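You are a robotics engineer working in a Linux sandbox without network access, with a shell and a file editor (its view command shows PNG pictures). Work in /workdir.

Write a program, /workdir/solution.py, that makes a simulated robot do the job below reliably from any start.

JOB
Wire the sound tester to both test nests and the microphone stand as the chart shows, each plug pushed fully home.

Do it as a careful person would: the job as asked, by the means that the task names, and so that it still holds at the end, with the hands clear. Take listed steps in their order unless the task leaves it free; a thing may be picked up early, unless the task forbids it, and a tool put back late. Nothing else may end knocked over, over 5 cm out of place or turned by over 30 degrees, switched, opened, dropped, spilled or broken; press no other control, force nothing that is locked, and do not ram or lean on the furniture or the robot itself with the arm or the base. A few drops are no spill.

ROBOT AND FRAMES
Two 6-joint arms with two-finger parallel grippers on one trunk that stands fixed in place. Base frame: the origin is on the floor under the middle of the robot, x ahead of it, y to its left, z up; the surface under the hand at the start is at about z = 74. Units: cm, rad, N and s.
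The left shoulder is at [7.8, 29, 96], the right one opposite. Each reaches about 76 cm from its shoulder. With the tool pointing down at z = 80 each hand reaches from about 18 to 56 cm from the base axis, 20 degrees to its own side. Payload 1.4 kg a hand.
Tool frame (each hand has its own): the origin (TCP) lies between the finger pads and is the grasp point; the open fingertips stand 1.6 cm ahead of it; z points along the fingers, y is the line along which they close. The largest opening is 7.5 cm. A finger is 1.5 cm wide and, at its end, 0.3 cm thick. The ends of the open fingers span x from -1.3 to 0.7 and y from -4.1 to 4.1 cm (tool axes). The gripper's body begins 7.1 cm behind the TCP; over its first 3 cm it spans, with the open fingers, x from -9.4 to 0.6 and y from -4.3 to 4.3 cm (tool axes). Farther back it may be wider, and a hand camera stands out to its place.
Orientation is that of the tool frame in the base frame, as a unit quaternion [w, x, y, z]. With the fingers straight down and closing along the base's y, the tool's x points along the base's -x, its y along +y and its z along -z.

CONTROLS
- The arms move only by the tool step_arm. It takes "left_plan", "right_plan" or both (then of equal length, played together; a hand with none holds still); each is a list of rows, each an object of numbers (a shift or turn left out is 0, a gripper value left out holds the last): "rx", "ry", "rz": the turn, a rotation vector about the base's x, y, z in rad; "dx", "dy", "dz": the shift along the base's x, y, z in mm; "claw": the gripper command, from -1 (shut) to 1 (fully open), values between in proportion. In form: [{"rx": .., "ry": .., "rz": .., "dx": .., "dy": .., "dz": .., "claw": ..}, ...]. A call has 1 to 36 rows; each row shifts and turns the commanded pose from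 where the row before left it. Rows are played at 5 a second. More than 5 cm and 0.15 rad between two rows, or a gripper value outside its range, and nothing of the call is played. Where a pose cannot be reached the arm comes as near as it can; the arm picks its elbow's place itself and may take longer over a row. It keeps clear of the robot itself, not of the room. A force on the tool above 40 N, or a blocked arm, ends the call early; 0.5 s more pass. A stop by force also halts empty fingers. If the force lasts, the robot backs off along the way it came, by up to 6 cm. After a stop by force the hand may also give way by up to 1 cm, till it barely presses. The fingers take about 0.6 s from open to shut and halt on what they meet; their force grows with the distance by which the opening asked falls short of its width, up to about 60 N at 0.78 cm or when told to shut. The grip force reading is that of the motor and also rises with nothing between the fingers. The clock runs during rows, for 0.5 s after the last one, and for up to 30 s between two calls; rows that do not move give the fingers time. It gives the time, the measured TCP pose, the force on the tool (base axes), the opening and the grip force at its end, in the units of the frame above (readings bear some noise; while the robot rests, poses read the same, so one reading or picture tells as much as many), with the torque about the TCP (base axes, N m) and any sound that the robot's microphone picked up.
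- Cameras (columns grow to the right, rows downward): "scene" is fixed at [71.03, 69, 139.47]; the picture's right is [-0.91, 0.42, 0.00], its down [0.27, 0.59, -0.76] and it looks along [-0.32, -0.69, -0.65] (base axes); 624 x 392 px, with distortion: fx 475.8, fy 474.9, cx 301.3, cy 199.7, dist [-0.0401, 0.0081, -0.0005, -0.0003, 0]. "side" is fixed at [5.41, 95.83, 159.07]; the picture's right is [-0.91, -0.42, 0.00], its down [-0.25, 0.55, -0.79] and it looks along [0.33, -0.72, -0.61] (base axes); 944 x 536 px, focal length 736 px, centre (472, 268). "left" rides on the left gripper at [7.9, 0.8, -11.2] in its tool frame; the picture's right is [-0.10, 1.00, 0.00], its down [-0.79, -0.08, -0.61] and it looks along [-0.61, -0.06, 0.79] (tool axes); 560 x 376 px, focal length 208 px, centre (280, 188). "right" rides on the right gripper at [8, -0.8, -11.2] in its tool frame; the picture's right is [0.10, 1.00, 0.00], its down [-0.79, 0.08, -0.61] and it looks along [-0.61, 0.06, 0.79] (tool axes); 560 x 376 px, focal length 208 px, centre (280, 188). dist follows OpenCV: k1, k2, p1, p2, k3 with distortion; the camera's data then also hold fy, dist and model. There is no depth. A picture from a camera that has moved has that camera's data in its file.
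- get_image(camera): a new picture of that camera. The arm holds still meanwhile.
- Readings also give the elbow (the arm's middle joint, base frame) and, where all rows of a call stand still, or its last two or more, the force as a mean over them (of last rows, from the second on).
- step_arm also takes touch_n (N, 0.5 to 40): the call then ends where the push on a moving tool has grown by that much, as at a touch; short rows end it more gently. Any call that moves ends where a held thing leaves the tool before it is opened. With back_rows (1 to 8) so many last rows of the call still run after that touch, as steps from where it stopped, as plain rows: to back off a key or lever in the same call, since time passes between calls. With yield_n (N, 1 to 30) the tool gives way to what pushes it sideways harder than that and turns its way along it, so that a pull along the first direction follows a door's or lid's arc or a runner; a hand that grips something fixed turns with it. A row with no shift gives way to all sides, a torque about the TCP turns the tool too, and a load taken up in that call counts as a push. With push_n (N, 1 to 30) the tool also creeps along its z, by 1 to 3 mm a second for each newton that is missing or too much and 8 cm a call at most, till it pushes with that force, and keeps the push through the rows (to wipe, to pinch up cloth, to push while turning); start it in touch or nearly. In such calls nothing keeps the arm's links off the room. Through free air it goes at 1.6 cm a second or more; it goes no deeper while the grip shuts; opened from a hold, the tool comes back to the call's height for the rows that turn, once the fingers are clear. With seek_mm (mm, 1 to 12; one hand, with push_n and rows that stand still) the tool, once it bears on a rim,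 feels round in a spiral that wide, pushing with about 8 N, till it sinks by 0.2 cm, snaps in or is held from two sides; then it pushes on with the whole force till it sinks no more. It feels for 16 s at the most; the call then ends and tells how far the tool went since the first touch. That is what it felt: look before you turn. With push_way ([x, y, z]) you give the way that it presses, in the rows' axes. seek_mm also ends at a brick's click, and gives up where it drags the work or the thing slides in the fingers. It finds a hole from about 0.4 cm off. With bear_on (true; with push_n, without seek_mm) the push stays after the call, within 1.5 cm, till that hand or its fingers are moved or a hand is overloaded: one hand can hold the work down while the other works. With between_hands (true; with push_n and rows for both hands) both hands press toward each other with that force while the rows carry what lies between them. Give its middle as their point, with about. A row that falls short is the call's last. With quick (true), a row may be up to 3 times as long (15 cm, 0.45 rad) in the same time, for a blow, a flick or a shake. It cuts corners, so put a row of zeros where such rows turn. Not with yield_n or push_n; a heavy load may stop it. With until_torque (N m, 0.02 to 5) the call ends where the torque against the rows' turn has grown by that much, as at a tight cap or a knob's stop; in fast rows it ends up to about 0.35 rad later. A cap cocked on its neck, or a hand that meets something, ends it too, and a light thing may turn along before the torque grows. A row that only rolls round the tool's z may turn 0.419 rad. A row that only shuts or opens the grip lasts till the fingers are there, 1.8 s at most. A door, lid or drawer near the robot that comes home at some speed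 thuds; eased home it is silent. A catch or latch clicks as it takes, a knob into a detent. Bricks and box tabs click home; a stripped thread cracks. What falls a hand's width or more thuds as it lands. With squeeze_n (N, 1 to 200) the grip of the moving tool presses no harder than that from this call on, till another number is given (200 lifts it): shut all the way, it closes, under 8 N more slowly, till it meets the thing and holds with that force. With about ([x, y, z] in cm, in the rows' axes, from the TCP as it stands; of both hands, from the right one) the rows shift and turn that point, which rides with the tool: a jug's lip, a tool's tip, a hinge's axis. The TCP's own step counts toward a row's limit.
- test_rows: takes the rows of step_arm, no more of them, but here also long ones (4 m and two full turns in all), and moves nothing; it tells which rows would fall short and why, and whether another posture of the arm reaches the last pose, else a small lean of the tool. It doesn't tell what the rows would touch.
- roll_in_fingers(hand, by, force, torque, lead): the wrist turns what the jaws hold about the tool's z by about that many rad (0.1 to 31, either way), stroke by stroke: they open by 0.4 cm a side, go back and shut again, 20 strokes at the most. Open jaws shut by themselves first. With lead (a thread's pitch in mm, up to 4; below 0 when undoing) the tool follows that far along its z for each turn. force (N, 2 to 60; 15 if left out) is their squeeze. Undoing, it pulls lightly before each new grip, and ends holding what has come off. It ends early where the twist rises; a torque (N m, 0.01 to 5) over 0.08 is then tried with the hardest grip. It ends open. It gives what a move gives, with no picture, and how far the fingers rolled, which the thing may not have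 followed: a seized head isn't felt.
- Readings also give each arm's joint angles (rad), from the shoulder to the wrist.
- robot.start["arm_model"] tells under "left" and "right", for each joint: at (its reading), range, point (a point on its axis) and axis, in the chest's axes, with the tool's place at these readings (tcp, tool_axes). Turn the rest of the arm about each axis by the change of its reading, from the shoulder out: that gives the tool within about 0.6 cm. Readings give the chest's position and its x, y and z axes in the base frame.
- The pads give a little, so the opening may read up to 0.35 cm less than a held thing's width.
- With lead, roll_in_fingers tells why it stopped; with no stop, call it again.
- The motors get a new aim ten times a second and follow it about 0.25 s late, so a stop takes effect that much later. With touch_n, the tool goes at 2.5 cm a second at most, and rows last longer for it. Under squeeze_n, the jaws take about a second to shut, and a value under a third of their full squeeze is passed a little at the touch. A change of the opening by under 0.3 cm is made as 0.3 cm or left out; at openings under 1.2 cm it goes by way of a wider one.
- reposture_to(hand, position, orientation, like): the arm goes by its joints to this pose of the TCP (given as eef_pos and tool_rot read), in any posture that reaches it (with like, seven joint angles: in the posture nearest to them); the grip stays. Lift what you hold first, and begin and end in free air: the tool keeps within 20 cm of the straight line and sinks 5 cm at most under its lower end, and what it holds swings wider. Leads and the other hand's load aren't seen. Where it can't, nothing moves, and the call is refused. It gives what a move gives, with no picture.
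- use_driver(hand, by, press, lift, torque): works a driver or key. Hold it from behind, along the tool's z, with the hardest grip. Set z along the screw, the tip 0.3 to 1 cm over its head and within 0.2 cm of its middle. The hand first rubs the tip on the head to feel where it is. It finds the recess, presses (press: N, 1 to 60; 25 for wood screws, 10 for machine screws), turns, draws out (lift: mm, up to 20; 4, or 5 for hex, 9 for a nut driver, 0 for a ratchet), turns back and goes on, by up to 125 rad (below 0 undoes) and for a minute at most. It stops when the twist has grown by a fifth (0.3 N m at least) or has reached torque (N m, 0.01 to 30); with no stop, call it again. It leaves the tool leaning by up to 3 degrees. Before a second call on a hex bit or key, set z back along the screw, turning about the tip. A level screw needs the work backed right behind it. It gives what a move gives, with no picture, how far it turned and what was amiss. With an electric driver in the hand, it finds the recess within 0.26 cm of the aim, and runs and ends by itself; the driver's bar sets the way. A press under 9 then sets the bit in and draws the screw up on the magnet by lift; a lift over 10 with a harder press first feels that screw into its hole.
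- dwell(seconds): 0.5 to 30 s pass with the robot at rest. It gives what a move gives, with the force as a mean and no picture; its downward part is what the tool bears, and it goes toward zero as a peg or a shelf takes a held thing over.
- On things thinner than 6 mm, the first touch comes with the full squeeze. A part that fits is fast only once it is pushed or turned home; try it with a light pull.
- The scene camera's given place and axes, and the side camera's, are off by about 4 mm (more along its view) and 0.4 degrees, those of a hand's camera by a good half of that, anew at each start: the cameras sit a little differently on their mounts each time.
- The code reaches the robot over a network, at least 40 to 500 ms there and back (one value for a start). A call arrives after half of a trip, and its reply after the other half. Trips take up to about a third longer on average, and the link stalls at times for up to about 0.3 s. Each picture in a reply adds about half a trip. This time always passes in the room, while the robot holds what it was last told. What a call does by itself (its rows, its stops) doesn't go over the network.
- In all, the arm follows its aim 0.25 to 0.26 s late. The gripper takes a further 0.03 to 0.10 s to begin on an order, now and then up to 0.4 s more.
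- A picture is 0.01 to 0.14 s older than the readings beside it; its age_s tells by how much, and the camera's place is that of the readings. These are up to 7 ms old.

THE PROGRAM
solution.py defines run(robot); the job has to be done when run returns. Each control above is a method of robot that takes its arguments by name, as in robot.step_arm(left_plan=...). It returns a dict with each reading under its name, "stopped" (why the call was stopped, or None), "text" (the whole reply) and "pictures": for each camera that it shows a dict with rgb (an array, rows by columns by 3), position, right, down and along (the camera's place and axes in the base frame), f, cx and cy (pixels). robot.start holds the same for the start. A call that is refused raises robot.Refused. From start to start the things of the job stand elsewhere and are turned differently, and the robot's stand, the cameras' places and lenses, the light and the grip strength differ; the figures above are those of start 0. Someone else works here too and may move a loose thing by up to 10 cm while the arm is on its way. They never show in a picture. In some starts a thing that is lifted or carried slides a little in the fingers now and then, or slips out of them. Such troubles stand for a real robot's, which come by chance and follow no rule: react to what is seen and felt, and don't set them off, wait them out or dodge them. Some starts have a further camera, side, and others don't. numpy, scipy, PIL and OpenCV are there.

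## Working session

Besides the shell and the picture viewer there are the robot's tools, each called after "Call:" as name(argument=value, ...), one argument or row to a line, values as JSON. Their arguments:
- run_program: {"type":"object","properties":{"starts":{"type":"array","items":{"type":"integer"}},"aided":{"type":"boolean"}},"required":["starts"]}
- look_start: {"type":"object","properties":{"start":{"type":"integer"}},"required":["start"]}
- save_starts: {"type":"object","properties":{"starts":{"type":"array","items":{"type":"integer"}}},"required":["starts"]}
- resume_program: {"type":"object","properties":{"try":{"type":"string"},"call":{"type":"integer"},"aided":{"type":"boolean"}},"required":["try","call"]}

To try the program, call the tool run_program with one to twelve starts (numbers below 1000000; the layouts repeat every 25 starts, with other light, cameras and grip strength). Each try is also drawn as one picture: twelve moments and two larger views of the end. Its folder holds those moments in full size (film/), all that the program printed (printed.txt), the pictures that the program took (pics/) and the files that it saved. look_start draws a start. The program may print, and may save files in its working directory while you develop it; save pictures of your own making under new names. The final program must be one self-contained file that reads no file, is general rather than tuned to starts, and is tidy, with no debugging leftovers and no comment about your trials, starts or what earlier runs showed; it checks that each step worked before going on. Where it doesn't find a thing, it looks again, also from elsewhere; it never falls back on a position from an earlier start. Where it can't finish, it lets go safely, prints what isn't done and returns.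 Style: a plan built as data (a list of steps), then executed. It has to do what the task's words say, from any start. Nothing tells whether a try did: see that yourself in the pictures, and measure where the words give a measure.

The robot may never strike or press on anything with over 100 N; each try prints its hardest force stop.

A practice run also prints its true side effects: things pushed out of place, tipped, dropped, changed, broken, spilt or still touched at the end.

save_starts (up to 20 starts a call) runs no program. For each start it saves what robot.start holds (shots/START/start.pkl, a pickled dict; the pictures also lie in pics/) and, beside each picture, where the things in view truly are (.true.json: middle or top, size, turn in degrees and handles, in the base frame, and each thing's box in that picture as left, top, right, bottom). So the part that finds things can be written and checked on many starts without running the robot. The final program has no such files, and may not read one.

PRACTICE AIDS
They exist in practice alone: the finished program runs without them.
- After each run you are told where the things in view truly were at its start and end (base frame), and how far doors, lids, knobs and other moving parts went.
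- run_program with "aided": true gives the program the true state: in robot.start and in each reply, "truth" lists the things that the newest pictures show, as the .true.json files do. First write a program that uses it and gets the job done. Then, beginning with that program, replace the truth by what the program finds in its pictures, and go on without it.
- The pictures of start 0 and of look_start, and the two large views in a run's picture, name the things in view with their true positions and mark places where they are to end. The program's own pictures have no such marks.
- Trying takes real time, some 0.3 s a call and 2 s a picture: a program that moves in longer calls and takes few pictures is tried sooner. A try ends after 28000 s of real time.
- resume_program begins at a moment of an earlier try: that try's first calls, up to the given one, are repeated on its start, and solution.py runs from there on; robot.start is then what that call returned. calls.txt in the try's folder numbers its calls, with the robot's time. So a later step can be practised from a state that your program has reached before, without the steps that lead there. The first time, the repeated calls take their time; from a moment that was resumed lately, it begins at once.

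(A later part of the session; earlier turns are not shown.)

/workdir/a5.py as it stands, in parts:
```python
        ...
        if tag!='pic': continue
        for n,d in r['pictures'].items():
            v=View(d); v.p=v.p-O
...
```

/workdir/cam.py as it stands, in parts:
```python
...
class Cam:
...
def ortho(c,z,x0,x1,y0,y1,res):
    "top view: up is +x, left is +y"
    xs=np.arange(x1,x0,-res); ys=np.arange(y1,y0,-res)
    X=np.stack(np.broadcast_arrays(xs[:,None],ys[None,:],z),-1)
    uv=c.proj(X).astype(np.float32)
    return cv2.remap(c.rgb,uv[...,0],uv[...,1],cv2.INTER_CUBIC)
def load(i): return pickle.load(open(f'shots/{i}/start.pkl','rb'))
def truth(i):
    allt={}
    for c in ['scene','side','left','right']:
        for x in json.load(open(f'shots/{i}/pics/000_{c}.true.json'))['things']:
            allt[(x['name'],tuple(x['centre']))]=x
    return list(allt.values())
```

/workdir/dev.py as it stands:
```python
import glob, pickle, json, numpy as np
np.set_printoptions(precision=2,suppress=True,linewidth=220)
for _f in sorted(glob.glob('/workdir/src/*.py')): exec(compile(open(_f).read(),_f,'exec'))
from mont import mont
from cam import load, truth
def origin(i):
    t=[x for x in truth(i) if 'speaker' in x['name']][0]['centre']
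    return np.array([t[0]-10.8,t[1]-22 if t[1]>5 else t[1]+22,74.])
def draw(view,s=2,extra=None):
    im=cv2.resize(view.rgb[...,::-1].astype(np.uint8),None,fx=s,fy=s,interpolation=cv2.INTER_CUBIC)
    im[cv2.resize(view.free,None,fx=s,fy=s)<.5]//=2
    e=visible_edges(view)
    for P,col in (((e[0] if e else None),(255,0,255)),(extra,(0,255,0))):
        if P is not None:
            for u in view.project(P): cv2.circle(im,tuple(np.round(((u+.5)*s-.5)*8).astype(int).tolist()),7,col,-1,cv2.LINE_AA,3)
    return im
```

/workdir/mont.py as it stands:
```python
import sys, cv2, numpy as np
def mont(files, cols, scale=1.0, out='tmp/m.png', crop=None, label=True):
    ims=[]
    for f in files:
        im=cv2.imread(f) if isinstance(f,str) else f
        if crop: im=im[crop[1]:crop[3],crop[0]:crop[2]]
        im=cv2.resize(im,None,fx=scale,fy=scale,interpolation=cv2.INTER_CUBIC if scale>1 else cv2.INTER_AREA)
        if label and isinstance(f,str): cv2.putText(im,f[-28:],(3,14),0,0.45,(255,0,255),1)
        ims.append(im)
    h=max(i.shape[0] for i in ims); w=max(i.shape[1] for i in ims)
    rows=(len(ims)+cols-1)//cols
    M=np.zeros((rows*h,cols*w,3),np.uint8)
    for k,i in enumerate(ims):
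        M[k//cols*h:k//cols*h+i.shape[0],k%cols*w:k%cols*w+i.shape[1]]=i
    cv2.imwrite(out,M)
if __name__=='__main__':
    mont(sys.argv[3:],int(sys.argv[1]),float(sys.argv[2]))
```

View /workdir/start0/pics/000_side.png

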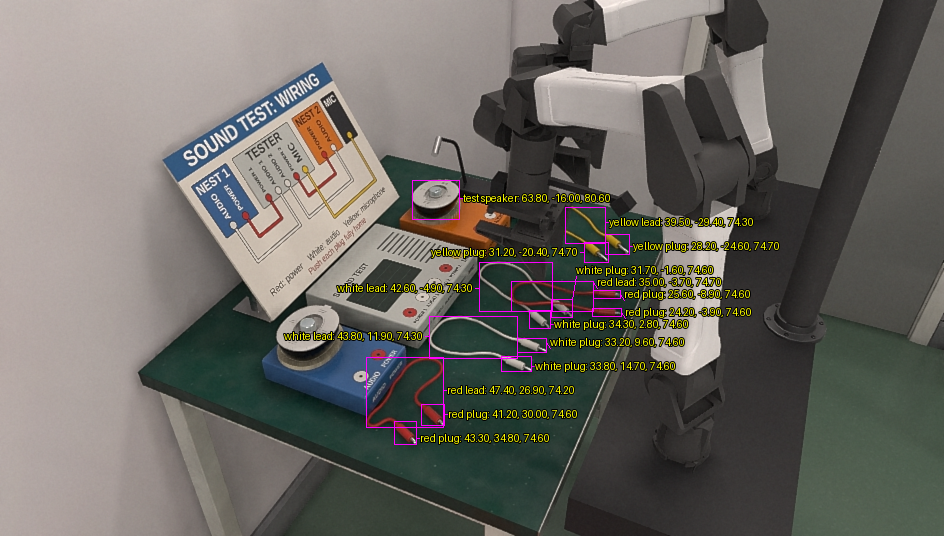

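```bash
cd /workdir && cat > a6.py <<'E'
from dev import *
from cam import Cam, ortho
ims=[]
for i in range(12):
    s=load(i); c=Cam(s['pictures']['scene'])
    o=ortho(c,74.5,14,62,-52,56,0.2)[...,::-1].copy()
    cv2.putText(o,str(i),(3,14),0,.5,(255,0,255),1)
    ims.append(o)
mont(ims,3,1.0)
E
python3 a6.py; python3 - <<'E'
import sys; sys.path.insert(0,'/workdir')
import os; os.chdir('/workdir')
from dev import *
for i in range(25):
    o=origin(i)
    P=[x for x in truth(i) if 'plug' in x['name']]
    P.sort(key=lambda x:-x['centre'][1])
    print(i,o[:2],' '.join('%s(%.0f,%.0f,%d)'%(x['name'][0],x['centre'][0]-o[0],x['centre'][1]-o[1],x['yaw']+90 if 'yaw' in x else 0) for x in P))
print(P[0])
E
```

```text
0 [53.  6.] r(-10,29,-24) r(-12,24,-24) w(-19,9,-7) w(-20,4,-7) w(-19,-3,-30) w(-21,-8,-30) r(-29,-10,16) r(-27,-15,16) y(-22,-26,-35) y(-25,-31,-35)
1 [48. -4.] r(-13,26,19) r(-11,21,19) w(-19,9,-5) w(-19,4,-6) w(-24,-1,34) w(-22,-5,34) r(-22,-11,12) r(-21,-16,11) y(-19,-32,27) y(-16,-36,27)
2 [53. 16.] r(-24,25,22) r(-22,21,22) w(-28,8,9) w(-27,3,9) w(-22,-2,-14) w(-23,-8,-14) r(-26,-14,-14) r(-28,-19,-14) y(-12,-26,-15) y(-13,-32,-15)
3 [53.  1.] r(-12,24,9) r(-12,19,9) w(-27,10,12) w(-26,5,12) w(-19,0,-26) w(-21,-4,-26) r(-15,-12,-22) r(-17,-16,-22) y(-18,-36,-6) y(-18,-41,-6)
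4 [48.  1.] r(-24,27,10) r(-23,22,10) w(-21,6,-8) w(-22,1,-8) w(-13,-5,-35) r(-25,-8,11) w(-16,-9,-34) r(-24,-13,11) y(-24,-25,30) y(-21,-30,30)
5 [53.  1.] r(-22,19,-11) r(-23,14,-11) w(-23,6,-14) w(-12,1,7) w(-24,1,-14) w(-12,-4,7) r(-26,-14,21) r(-24,-19,21) y(-15,-23,2) y(-14,-28,2)
6 [53. -4.] r(-29,20,17) r(-27,15,17) w(-15,9,-18) w(-27,8,17) w(-16,4,-18) w(-26,3,17) r(-18,-13,25) r(-16,-18,25) y(-21,-32,9) y(-20,-37,9)
7 [48.  6.] r(-14,31,9) r(-13,26,9) w(-25,12,-8) w(-26,7,-8) w(-25,-3,11) w(-24,-8,11) r(-14,-11,-19) r(-15,-16,-19) y(-15,-25,21) y(-13,-30,21)
8 [53.  1.] r(-12,25,-38) r(-15,21,-38) w(-26,11,13) w(-25,6,13) w(-18,-3,2) w(-18,-8,2) r(-21,-13,-8) r(-21,-18,-8) y(-19,-34,21) y(-17,-39,21)
9 [48.  1.] r(-18,23,4) r(-17,18,4) w(-18,8,12) w(-28,3,17) w(-16,2,12) w(-26,-2,17) r(-24,-10,-5) r(-24,-16,-5) y(-19,-30,-24) y(-22,-35,-24)
10 [53. 16.] r(-21,23,0) r(-21,18,0) w(-16,9,-20) w(-18,4,-20) w(-11,-2,-26) w(-14,-7,-26) r(-24,-10,14) r(-23,-15,14) y(-13,-32,11) y(-12,-37,11)
11 [53.  1.] r(-24,25,-28) r(-26,20,-28) w(-20,11,0) w(-20,6,0) w(-22,-0,-36) w(-24,-6,-29) r(-27,-12,-7) r(-28,-17,-6) y(-23,-22,26) y(-20,-27,27)
12 [53. 16.] r(-13,24,-26) r(-16,19,-26) w(-18,9,-8) w(-26,5,8) w(-18,4,-8) w(-26,-0,8) r(-23,-12,-33) r(-26,-16,-30) y(-22,-28,22) y(-22,-34,15)
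13 [48. 11.] r(-15,29,-10) r(-16,24,-10) w(-22,8,-7) w(-22,2,-8) w(-26,-4,18) w(-24,-9,19) r(-23,-18,-21) r(-25,-23,-21) y(-19,-33,-2) y(-20,-38,-2)
14 [53. 11.] r(-15,26,23) r(-13,22,23) w(-24,10,-28) w(-26,6,-28) w(-14,-0,20) w(-12,-5,20) r(-25,-7,-21) r(-27,-12,-21) y(-25,-22,-2) y(-26,-27,-2)
15 [53. -4.] r(-16,21,33) r(-13,17,33) w(-26,14,-20) w(-28,9,-16) w(-25,1,10) w(-26,-4,11) r(-12,-13,-2) r(-13,-18,-2) y(-20,-26,-9) y(-21,-31,-9)
16 [53. 16.] r(-20,20,15) r(-19,15,15) w(-17,7,8) w(-16,2,8) w(-28,-3,-1) w(-28,-8,-1) r(-22,-15,-27) r(-24,-20,-27) y(-12,-32,-5) y(-13,-37,-5)
17 [48.  1.] r(-15,22,21) r(-13,17,21) w(-27,9,26) w(-13,8,-20) w(-25,5,26) w(-15,3,-20) r(-18,-15,11) r(-18,-20,11) y(-14,-34,-38) y(-17,-38,-38)
18 [53.  6.] r(-16,28,39) r(-13,24,39) w(-16,10,-19) w(-18,5,-19) w(-28,-3,-6) w(-29,-8,-6) r(-15,-12,-23) r(-17,-16,-23) y(-16,-31,20) y(-15,-36,20)
19 [48. 16.] r(-18,23,-29) r(-20,18,-29) w(-13,6,-24) w(-15,1,-24) w(-21,-4,7) w(-20,-9,7) r(-28,-15,22) r(-26,-20,21) y(-21,-34,27) y(-19,-38,27)
20 [53.  1.] r(-14,25,8) r(-13,20,8) w(-18,7,-34) w(-20,3,-34) r(-28,-0,-7) w(-14,-1,4) r(-29,-6,-7) w(-14,-7,4) y(-14,-24,-17) y(-15,-29,-17)
21 [48.  6.] r(-22,31,15) r(-20,26,15) w(-18,9,25) w(-16,4,25) w(-18,-2,-31) w(-20,-6,-31) r(-26,-16,4) r(-26,-21,4) y(-11,-28,-26) y(-13,-32,-26)
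22 [53. 16.] r(-12,31,-37) r(-15,27,-37) w(-23,12,21) w(-21,7,21) w(-23,-4,-12) w(-24,-9,-12) r(-12,-12,-16) r(-14,-17,-16) y(-18,-31,27) y(-16,-36,26)
23 [48.  1.] r(-13,30,-10) r(-14,25,-10) w(-19,8,-20) w(-21,3,-20) w(-25,-2,-9) w(-26,-8,-9) r(-25,-17,-7) r(-26,-22,-7) y(-21,-32,-20) y(-22,-37,-20)
24 [48. -4.] r(-20,28,-3) r(-20,22,-3) w(-20,8,-22) w(-22,3,-22) r(-22,-4,2) w(-14,-5,-5) r(-22,-9,2) w(-14,-10,-5) y(-15,-33,-9) y(-15,-38,-9)
{'name': 'red plug', 'centre': [27.9, 23.5, 74.6], 'size': [1.2, 1.2, 5.0], 'yaw': -93.0, 'tilt': 90, 'foot_top_z': [74.0, 75.2]}
```

View /workdir/tmp/m.png

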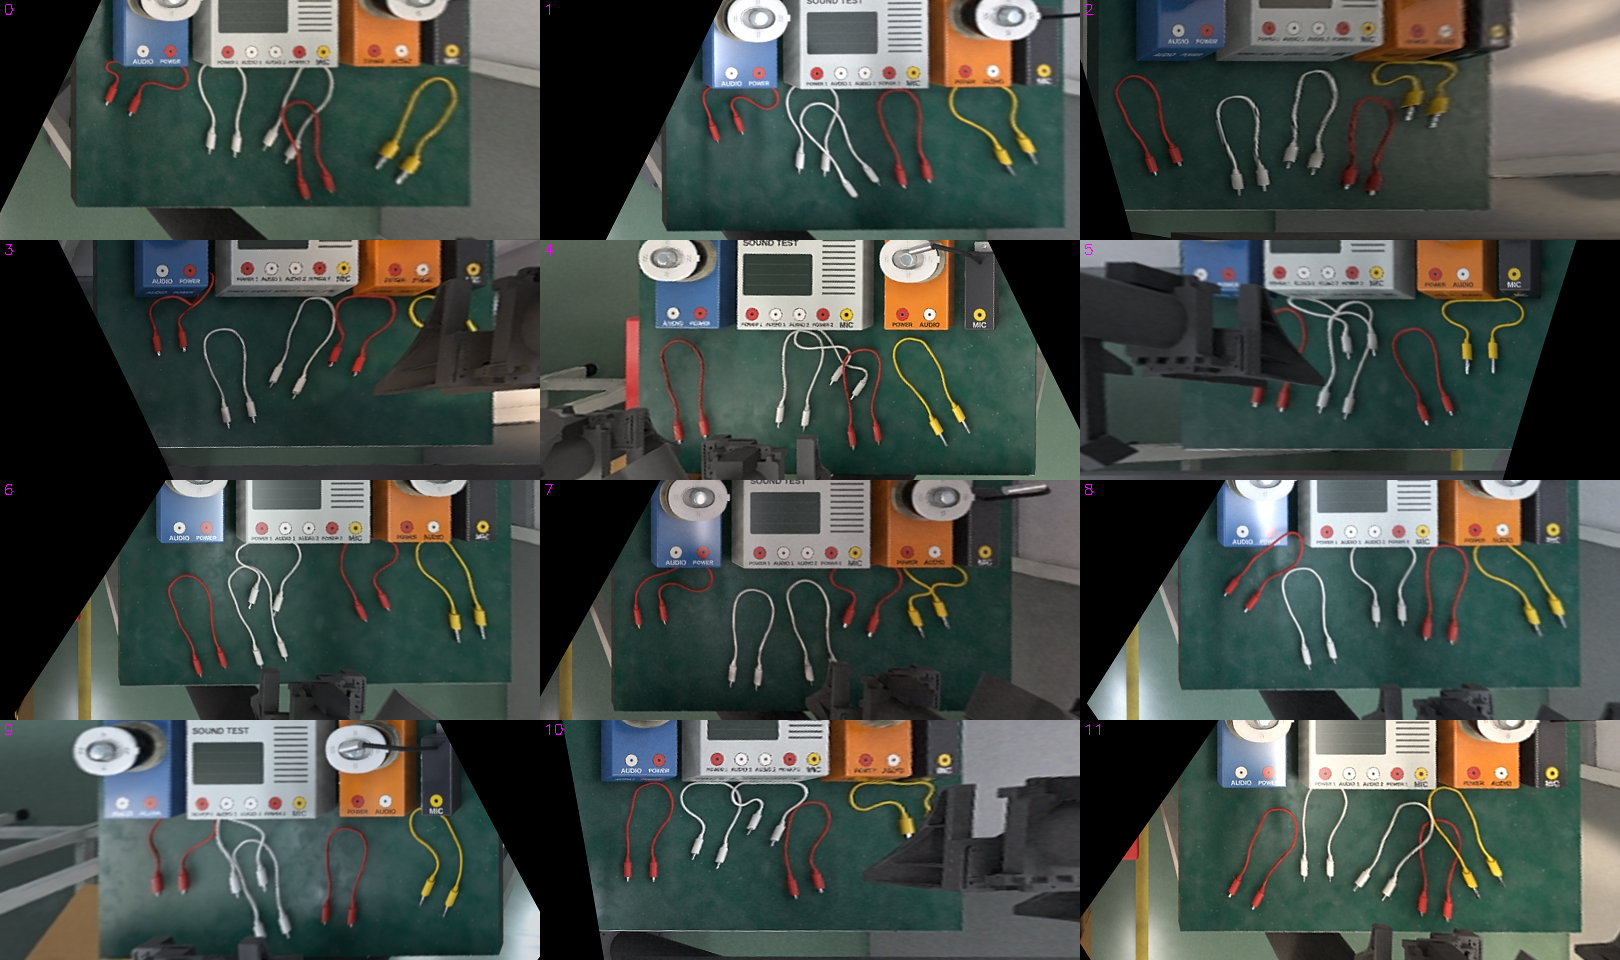

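```bash
cd /workdir && cat exp/e3.py exp/e4.py; cat runs/007_start0/out.txt | cut -c1-220 | head -60; tail -5 runs/007_start0/calls.txt | cut -c1-200
```

```text
def run(robot):
    b=Bot2(robot); h='left'
    R=tool(-7,-32); c=np.array([34.5,14.7,74.6])
    b.move(left=(c+[0,0,8],R),right=((36,-4,90),tool(80,30)),claw=-0.2); b.grip('right',1)
    b.fine(h,c+[0,0,2.5],R,n=2)
    for i in range(5):
        r=b.move(left=(b.cmd[h][0]-[0,0,.4],b.cmd[h][1]),hold=2); b.show(h)
    b.pic(h); b.pic('right')
    r=b.move(left=(b.cmd[h][0]+[0,0,.8],b.cmd[h][1]),hold=2); b.show(h)
    b.grip(h,-1,6); b.show(h); b.pic(h); b.pic('right')
    b.move(left=(c+[0,0,10],R),speed=1); b.pic(h);b.pic('side')
    b.move(left=((44,12,87),tool(0,58)),right=((48,-10,94),tool(70,30)),speed=1,rot=.08,hold=3); b.pic(h);b.pic('side')
    b.fine(h,np.array([52,10.5,83.5]),tool(0,58),n=3); b.pic(h);b.pic('side'); b.pic('right'); b.pic('scene')
    b.save()
def run(robot):
    b=Bot2(robot,pickle.load(open('/workdir/shots/0/start.pkl','rb'))); h='left'
    b.last=robot.dwell(seconds=.5); b.cmd={h:b.pose(h) for h in b.cmd}
    R=tool(0,58); S=np.array([53,10.5,78.])
    for off,mode in [((0,0),'plain'),((.3,0),'plain'),((.3,0),'seek'),((-.3,.2),'seek')]:
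        log('=====',off,mode)
        for k in range(2):
            t=b.true('white plug',S+[0,0,4],'left'); log(t)
            b.fine(h,b.pose(h)[0]+S+[off[0],off[1],3.3]-t['centre'],R)
        t=b.true('white plug',S+[0,0,4],'left'); log(t)
        p0=b.pose(h)[0]
        if mode=='plain':
            for i in range(8):
                b.move(left=(b.cmd[h][0]-[0,0,.6],b.cmd[h][1]),hold=2); b.show(h)
        else:
            b.move(left=(b.cmd[h][0]-[0,0,1.2],b.cmd[h][1]),hold=2); b.show(h)
            r=b.rec('seek',robot.step_arm(left_plan=[{'dx':0}]*10,push_n=25,seek_mm=5,push_way=[0,0,-1])); b.show(h); log([l for l in r['text'].split('\n') if not l.startswith(('left_','right_','chest'))])
            b.cmd[h]=b.pose(h)
        t=b.true('white plug',S+[0,0,4],'left'); log(t)
        for i in range(12):
            b.move(left=(b.cmd[h][0]+[0,0,1],b.cmd[h][1]),hold=1); b.show(h,'up')
            if b.pose(h)[0][2]>p0[2]: break
    b.save()
===== (0, 0) plain
{'name': 'white plug', 'centre': [52.2, 10.2, 83.0], 'size': [1.2, 1.2, 5.4], 'yaw': -85.0, 'tilt': 4, 'foot_top_z': [80.2, 85.7]}
fine left 5 [ 0.05 -0.03  0.13] [-0.06 -0.15  0.1 ] g [  0.77  20.43   7.68 -13.13  -2.23   3.77]
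{'name': 'white plug', 'centre': [53.2, 10.5, 81.5], 'size': [1.2, 1.2, 5.4], 'yaw': -85.0, 'tilt': 4, 'foot_top_z': [78.7, 84.2]}
fine left 5 [0.08 0.02 0.09] [ 0.1  -0.15  0.06] g [  0.77  20.43   7.16 -10.08  -2.23   3.77]
{'name': 'white plug', 'centre': [53.0, 10.6, 81.3], 'size': [1.2, 1.2, 5.4], 'yaw': -85.0, 'tilt': 4, 'foot_top_z': [78.6, 84.1]}
 l t 48.0 p [52.56 10.95 80.9 ] err [ 0.15 -0.01  1.34] rot [ 0.11 -0.2  -0.01] F [-3.3, 1.2, 2.5] op 1.07 59.8 None
 l t 49.2 p [52.64 11.02 80.67] err [0.23 0.06 1.71] rot [ 0.26 -0.2   0.2 ] F [-5.0, 2.3, 4.4] op 1.07 59.6 None
 l t 50.4 p [52.61 11.   80.33] err [0.2  0.04 1.97] rot [ 0.41 -0.36  0.16] F [-6.9, 2.7, 7.5] op 1.07 60.1 None
 l t 51.7 p [52.65 11.01 80.23] err [0.24 0.05 2.47] rot [ 0.86 -0.61  0.54] F [-11.2, 2.2, 10.6] op 1.07 60.4 None
 l t 52.9 p [52.64 10.94 80.03] err [ 0.23 -0.02  2.87] rot [ 1.53 -0.97  0.51] F [-15.5, 3.6, 14.0] op 1.07 59.9 None
 l t 54.1 p [52.62 10.93 79.56] err [ 0.21 -0.03  3.  ] rot [ 1.88 -1.28  0.58] F [-15.4, 3.1, 15.0] op 1.07 59.8 None
 l t 55.4 p [52.63 10.9  79.53] err [ 0.22 -0.06  3.57] rot [ 2.29 -1.79  0.8 ] F [-19.9, 4.1, 20.3] op 1.07 60.1 None
 l t 56.6 p [52.63 10.88 79.49] err [ 0.22 -0.08  4.13] rot [ 2.79 -2.3   1.08] F [-25.0, 4.8, 23.5] op 1.07 59.8 None
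{'name': 'white plug', 'centre': [53.0, 10.5, 80.1], 'size': [1.2, 1.2, 5.4], 'yaw': -83.0, 'tilt': 1, 'foot_top_z': [77.4, 82.8]}
up l t 57.8 p [52.63 10.87 79.52] err [ 0.22 -0.09  3.16] rot [ 2.83 -2.46  1.24] F [-20.6, 3.1, 19.4] op 1.07 59.2 None
up l t 58.8 p [52.62 10.87 79.57] err [ 0.21 -0.09  2.21] rot [ 2.83 -2.46  1.24] F [-14.9, 1.7, 11.9] op 1.07 60.2 None
up l t 59.8 p [52.63 10.89 79.63] err [ 0.22 -0.07  1.27] rot [ 2.35 -1.95  0.45] F [-5.9, 0.8, 5.1] op 1.07 60.2 None
up l t 60.9 p [52.64 10.98 79.68] err [0.23 0.02 0.32] rot [ 1.6  -1.12 -0.1 ] F [-0.8, -0.1, -1.1] op 1.07 60.0 None
up l t 61.9 p [52.65 11.01 79.76] err [ 0.24  0.05 -0.6 ] rot [ 1.46 -0.46 -0.31] F [4.0, -1.1, -7.9] op 1.07 60.1 None
up l t 63.0 p [52.6  10.99 79.84] err [ 0.19  0.03 -1.52] rot [ 1.38  0.47 -0.88] F [7.3, -1.8, -10.3] op 1.07 59.6 None
up l t 64.0 p [52.54 10.89 79.94] err [ 0.13 -0.07 -2.42] rot [ 1.24  1.39 -1.35] F [13.1, -4.4, -16.7] op 1.07 60.3 None
up l t 65.0 p [52.48 10.86 80.01] err [ 0.07 -0.1  -3.35] rot [ 1.05  2.26 -1.72] F [17.1, -5.3, -21.0] op 1.07 60.1 None
up l t 66.0 p [52.48 10.86 80.07] err [ 0.07 -0.1  -4.29] rot [ 0.91  3.28 -1.93] F [21.4, -6.7, -25.0] op 1.07 59.8 None
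up l t 67.0 p [52.34 10.88 80.21] err [-0.07 -0.08 -5.15] rot [ 0.6   4.21 -1.84] F [25.7, -7.6, -29.0] op 1.07 59.9 None
up l t 68.0 p [52.35 10.89 80.01] err [-0.06 -0.07 -6.35] rot [ 0.72  4.82 -2.3 ] F [6.8, -2.8, -5.0] op 1.07 60.2 stopped in row 2 (left hand): the force on the tool passed its limit at 40 N (the readings are from after
up l t 69.2 p [52.36 10.9  80.  ] err [-0.05 -0.06 -7.36] rot [ 0.82  4.82 -2.24] F [7.2, -2.6, -7.8] op 1.07 59.8 None
===== (0.3, 0) plain
{'name': 'white plug', 'centre': [53.0, 10.6, 80.2], 'size': [1.2, 1.2, 5.4], 'yaw': -82.0, 'tilt': 3, 'foot_top_z': [77.4, 82.9]}
fine left 5 [-0.17  0.04 -1.2 ] [ 0.75  1.13 -0.64] g [ -10.2  -103.81   53.21  -15.66  -23.23   63.92]
{'name': 'white plug', 'centre': [53.0, 10.6, 80.1], 'size': [1.2, 1.2, 5.4], 'yaw': -81.0, 'tilt': 3, 'foot_top_z': [77.4, 82.9]}
fine left 5 [-0.35  0.13 -1.01] [-0.03  1.54 -0.41] g [  -0.17 -171.38   53.21  -19.76   31.35   66.61]
{'name': 'white plug', 'centre': [53.0, 10.6, 80.1], 'size': [1.2, 1.2, 5.4], 'yaw': -79.0, 'tilt': 3, 'foot_top_z': [77.4, 82.9]}
 l t 83.8 p [52.43 10.87 80.08] err [-0.9   0.47 -7.7 ] rot [ 6.75  9.53 -3.53] F [24.2, -7.6, -27.2] op 1.07 59.8 None
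 l t 85.1 p [52.43 10.87 80.06] err [-0.9   0.47 -7.12] rot [ 6.75  9.53 -3.53] F [22.6, -7.7, -23.7] op 1.07 59.7 None
 l t 86.3 p [52.42 10.87 80.05] err [-0.91  0.47 -6.53] rot [ 6.75  9.37 -3.53] F [22.0, -8.0, -22.2] op 1.07 59.8 None
 l t 87.5 p [52.41 10.87 80.03] err [-0.92  0.47 -5.95] rot [ 6.69  9.28 -3.42] F [22.1, -8.2, -21.7] op 1.07 60.4 None
 l t 88.8 p [52.4  10.87 80.01] err [-0.93  0.47 -5.37] rot [ 6.57  9.1  -3.64] F [22.2, -7.2, -20.4] op 1.07 59.7 None
 l t 90.0 p [52.42 10.85 79.98] err [-0.91  0.45 -4.8 ] rot [ 6.58  8.75 -3.61] F [16.8, -6.2, -16.1] op 1.07 60.3 None
 l t 91.2 p [52.43 10.84 79.94] err [-0.9   0.44 -4.24] rot [ 6.74  8.59 -3.64] F [13.0, -4.0, -10.2] op 1.11 59.9 None
 l t 92.4 p [52.42 10.83 79.91] err [-0.91  0.43 -3.67] rot [ 6.79  7.99 -3.44] F [10.5, -4.8, -6.6] op 1.11 60.2 None
{'name': 'white plug', 'centre': [52.9, 10.6, 80.2], 'size': [1.2, 1.2, 5.4], 'yaw': -80.0, 'tilt': 3, 'foot_top_z': [77.4, 82.9]}
up l t 93.6 p [52.44 10.83 79.93] err [-0.89  0.43 -4.65] rot [ 6.79  7.84 -3.43] F [10.7, -3.4, -10.1] op 1.11 60.5 None
up l t 94.6 p [52.44 10.83 79.96] err [-0.89  0.43 -5.62] rot [ 6.83  7.69 -3.27] F [12.3, -5.4, -12.6] op 1.11 60.0 None
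up l t 95.7 p [52.41 10.83 79.99] err [-0.92  0.43 -6.59] rot [ 6.83  7.85 -3.28] F [19.6, -6.5, -19.7] op 1.11 59.9 None
up l t 96.7 p [52.45 10.84 80.06] err [-0.88  0.44 -7.52] rot [ 6.69  8.37 -3.11] F [22.9, -7.7, -25.2] op 1.07 60.0 None
up l t 98.0 p [52.41 10.85 79.94] err [-0.92  0.45 -8.64] rot [ 6.91  9.37 -3.56] F [7.5, -2.4, -6.2] op 1.07 59.6 stopped in row 2 (left hand): the force on the tool passed its limit at 40 N (the readings are from after
up l t 99.0 p [52.4  10.87 79.91] err [-0.93  0.47 -9.67] rot [ 7.    9.54 -3.51] F [9.0, -3.4, -7.0] op 1.07 59.6 None
up l t 100.0 p [52.42 10.9  79.95] err [ -0.91   0.5  -10.63] rot [ 7.    9.54 -3.51] F [9.7, -3.0, -11.0] op 1.07 59.7 None
up l t 101.1 p [52.43 10.87 80.01] err [ -0.9    0.47 -11.57] rot [ 7.01 10.29 -3.81] F [15.1, -4.7, -17.7] op 1.07 60.1 None
up l t 102.1 p [52.41 10.87 80.08] err [ -0.92   0.47 -12.5 ] rot [ 7.12 10.95 -4.04] F [19.5, -5.9, -21.3] op 1.07 60.2 None
up l t 103.1 p [52.38 10.88 80.17] err [ -0.95   0.48 -13.41] rot [ 7.19 11.95 -4.45] F [24.3, -7.7, -26.3] op 1.07 60.2 None
===== (0.3, 0) seek
{'name': 'white plug', 'centre': [53.0, 10.6, 80.2], 'size': [1.2, 1.2, 5.4], 'yaw': -79.0, 'tilt': 2, 'foot_top_z': [77.5, 82.9]}
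fine left 5 [-0.38  0.08 -1.17] [-0.13  1.38 -0.47] g [  22.34 -250.07   42.26  -21.06  129.91   77.  ]
{'name': 'white plug', 'centre': [52.9, 10.6, 80.2], 'size': [1.2, 1.2, 5.4], 'yaw': -80.0, 'tilt': 3, 'foot_top_z': [77.5, 83.0]}
fine left 5 [-0.36  0.06 -1.17] [ 0.03  1.38 -0.77] g [  32.78 -323.29   28.24  -16.2   201.73   84.82]
{'name': 'white plug', 'centre': [52.9, 10.6, 80.2], 'size': [1.2, 1.2, 5.4], 'yaw': -80.0, 'tilt': 3, 'foot_top_z': [77.5, 83.0]}
 l t 117.5 p [52.31 10.83 79.99] err [ -1.61  -0.06 -15.92] rot [  9.37  19.16 -11.01] F [18.5, -6.4, -12.8] op 1.07 59.9 None
 l t 135.7 p [52.48 11.   79.24] err [ -1.44   0.11 -16.67] rot [ 7.49  7.19 -8.54] F [0.6, -1.4, 9.0] op 1.15 59.9 None
137 162.5 s step_arm
138 176.5 s step_arm
139 176.6 s get_image
140 177.7 s step_arm
141 178.8 s step_arm
```

```bash
cd /workdir && ls runs/006_start0/pics | tr '\n' ' '; python3 - <<'E'
import glob,os
from mont import mont
fs=sorted(glob.glob('runs/006_start0/pics/*left.png'))
fs=fs[:1]+fs[1:2]+fs[-4:] if len(fs)>5 else fs
print(fs)
mont(fs,3,1.0)
E
```

```text
000_left.json 000_left.png 000_right.json 000_right.png 000_scene.json 000_scene.png 000_side.json 000_side.png 012_left.json 012_left.png 013_right.json 013_right.png 017_left.json 017_left.png 018_right.json 018_right.png 020_left.json 020_left.png 022_side.json 022_side.png 025_left.json 025_left.png 026_side.json 026_side.png 030_left.json 030_left.png 032_side.json 032_side.png 033_right.json 033_right.png 034_scene.json 034_scene.png ['runs/006_start0/pics/000_left.png', 'runs/006_start0/pics/012_left.png', 'runs/006_start0/pics/017_left.png', 'runs/006_start0/pics/020_left.png', 'runs/006_start0/pics/025_left.png', 'runs/006_start0/pics/030_left.png']
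```

View /workdir/tmp/m.png

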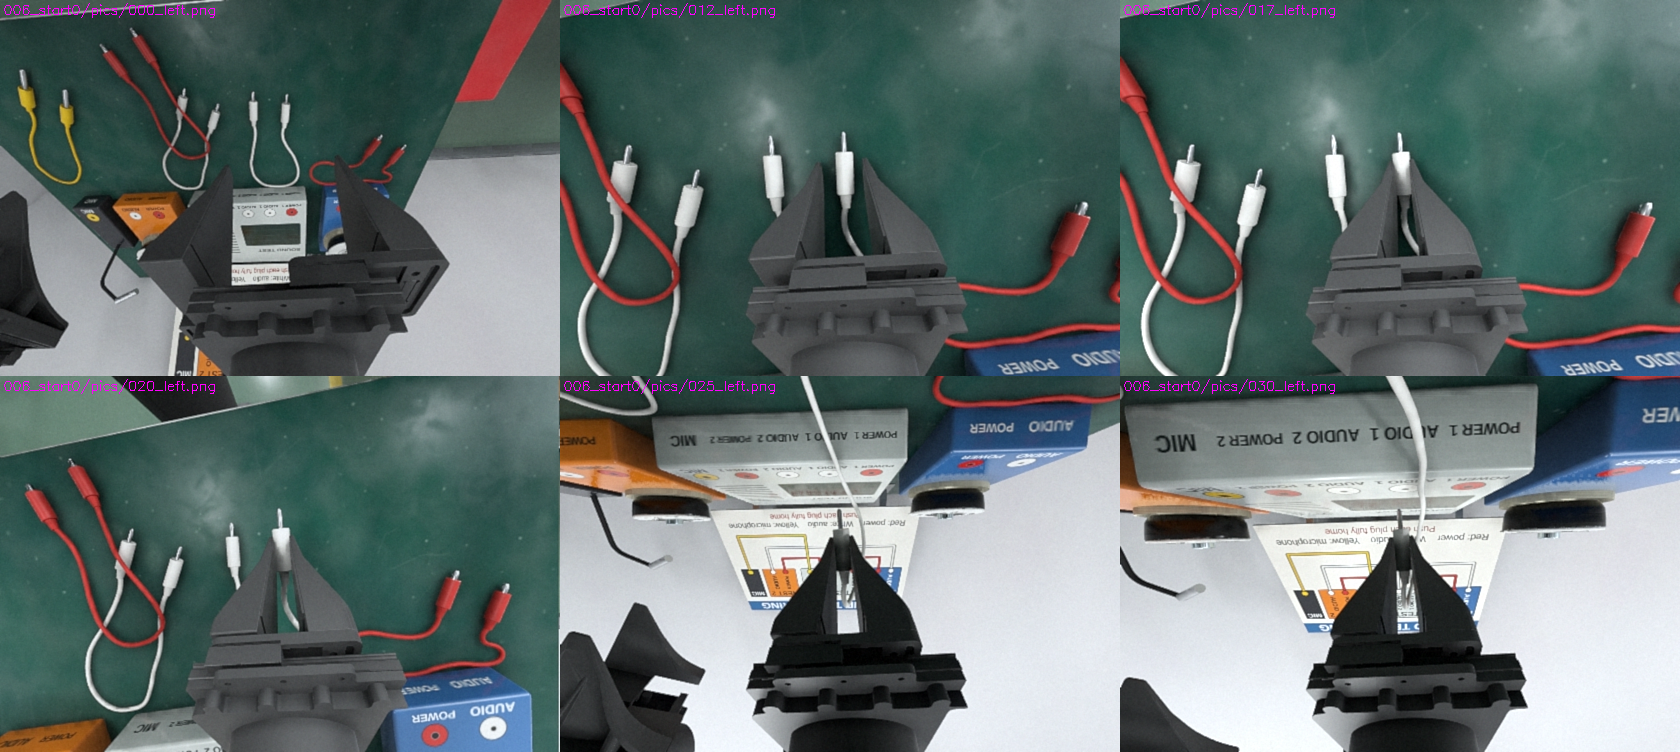

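```bash
cd /workdir && python3 - <<'E'
from mont import mont
import cv2,numpy as np
fs=['shots/%d/pics/000_left.png'%i for i in (0,2)]+['shots/5/pics/000_right.png','runs/006_start0/pics/012_left.png']
ims=[(255*(cv2.imread(f)/255.)**0.6).astype(np.uint8) for f in fs]
mont(ims,2,2.4,crop=(110,135,460,320))
E
```

```text
(no output)
```

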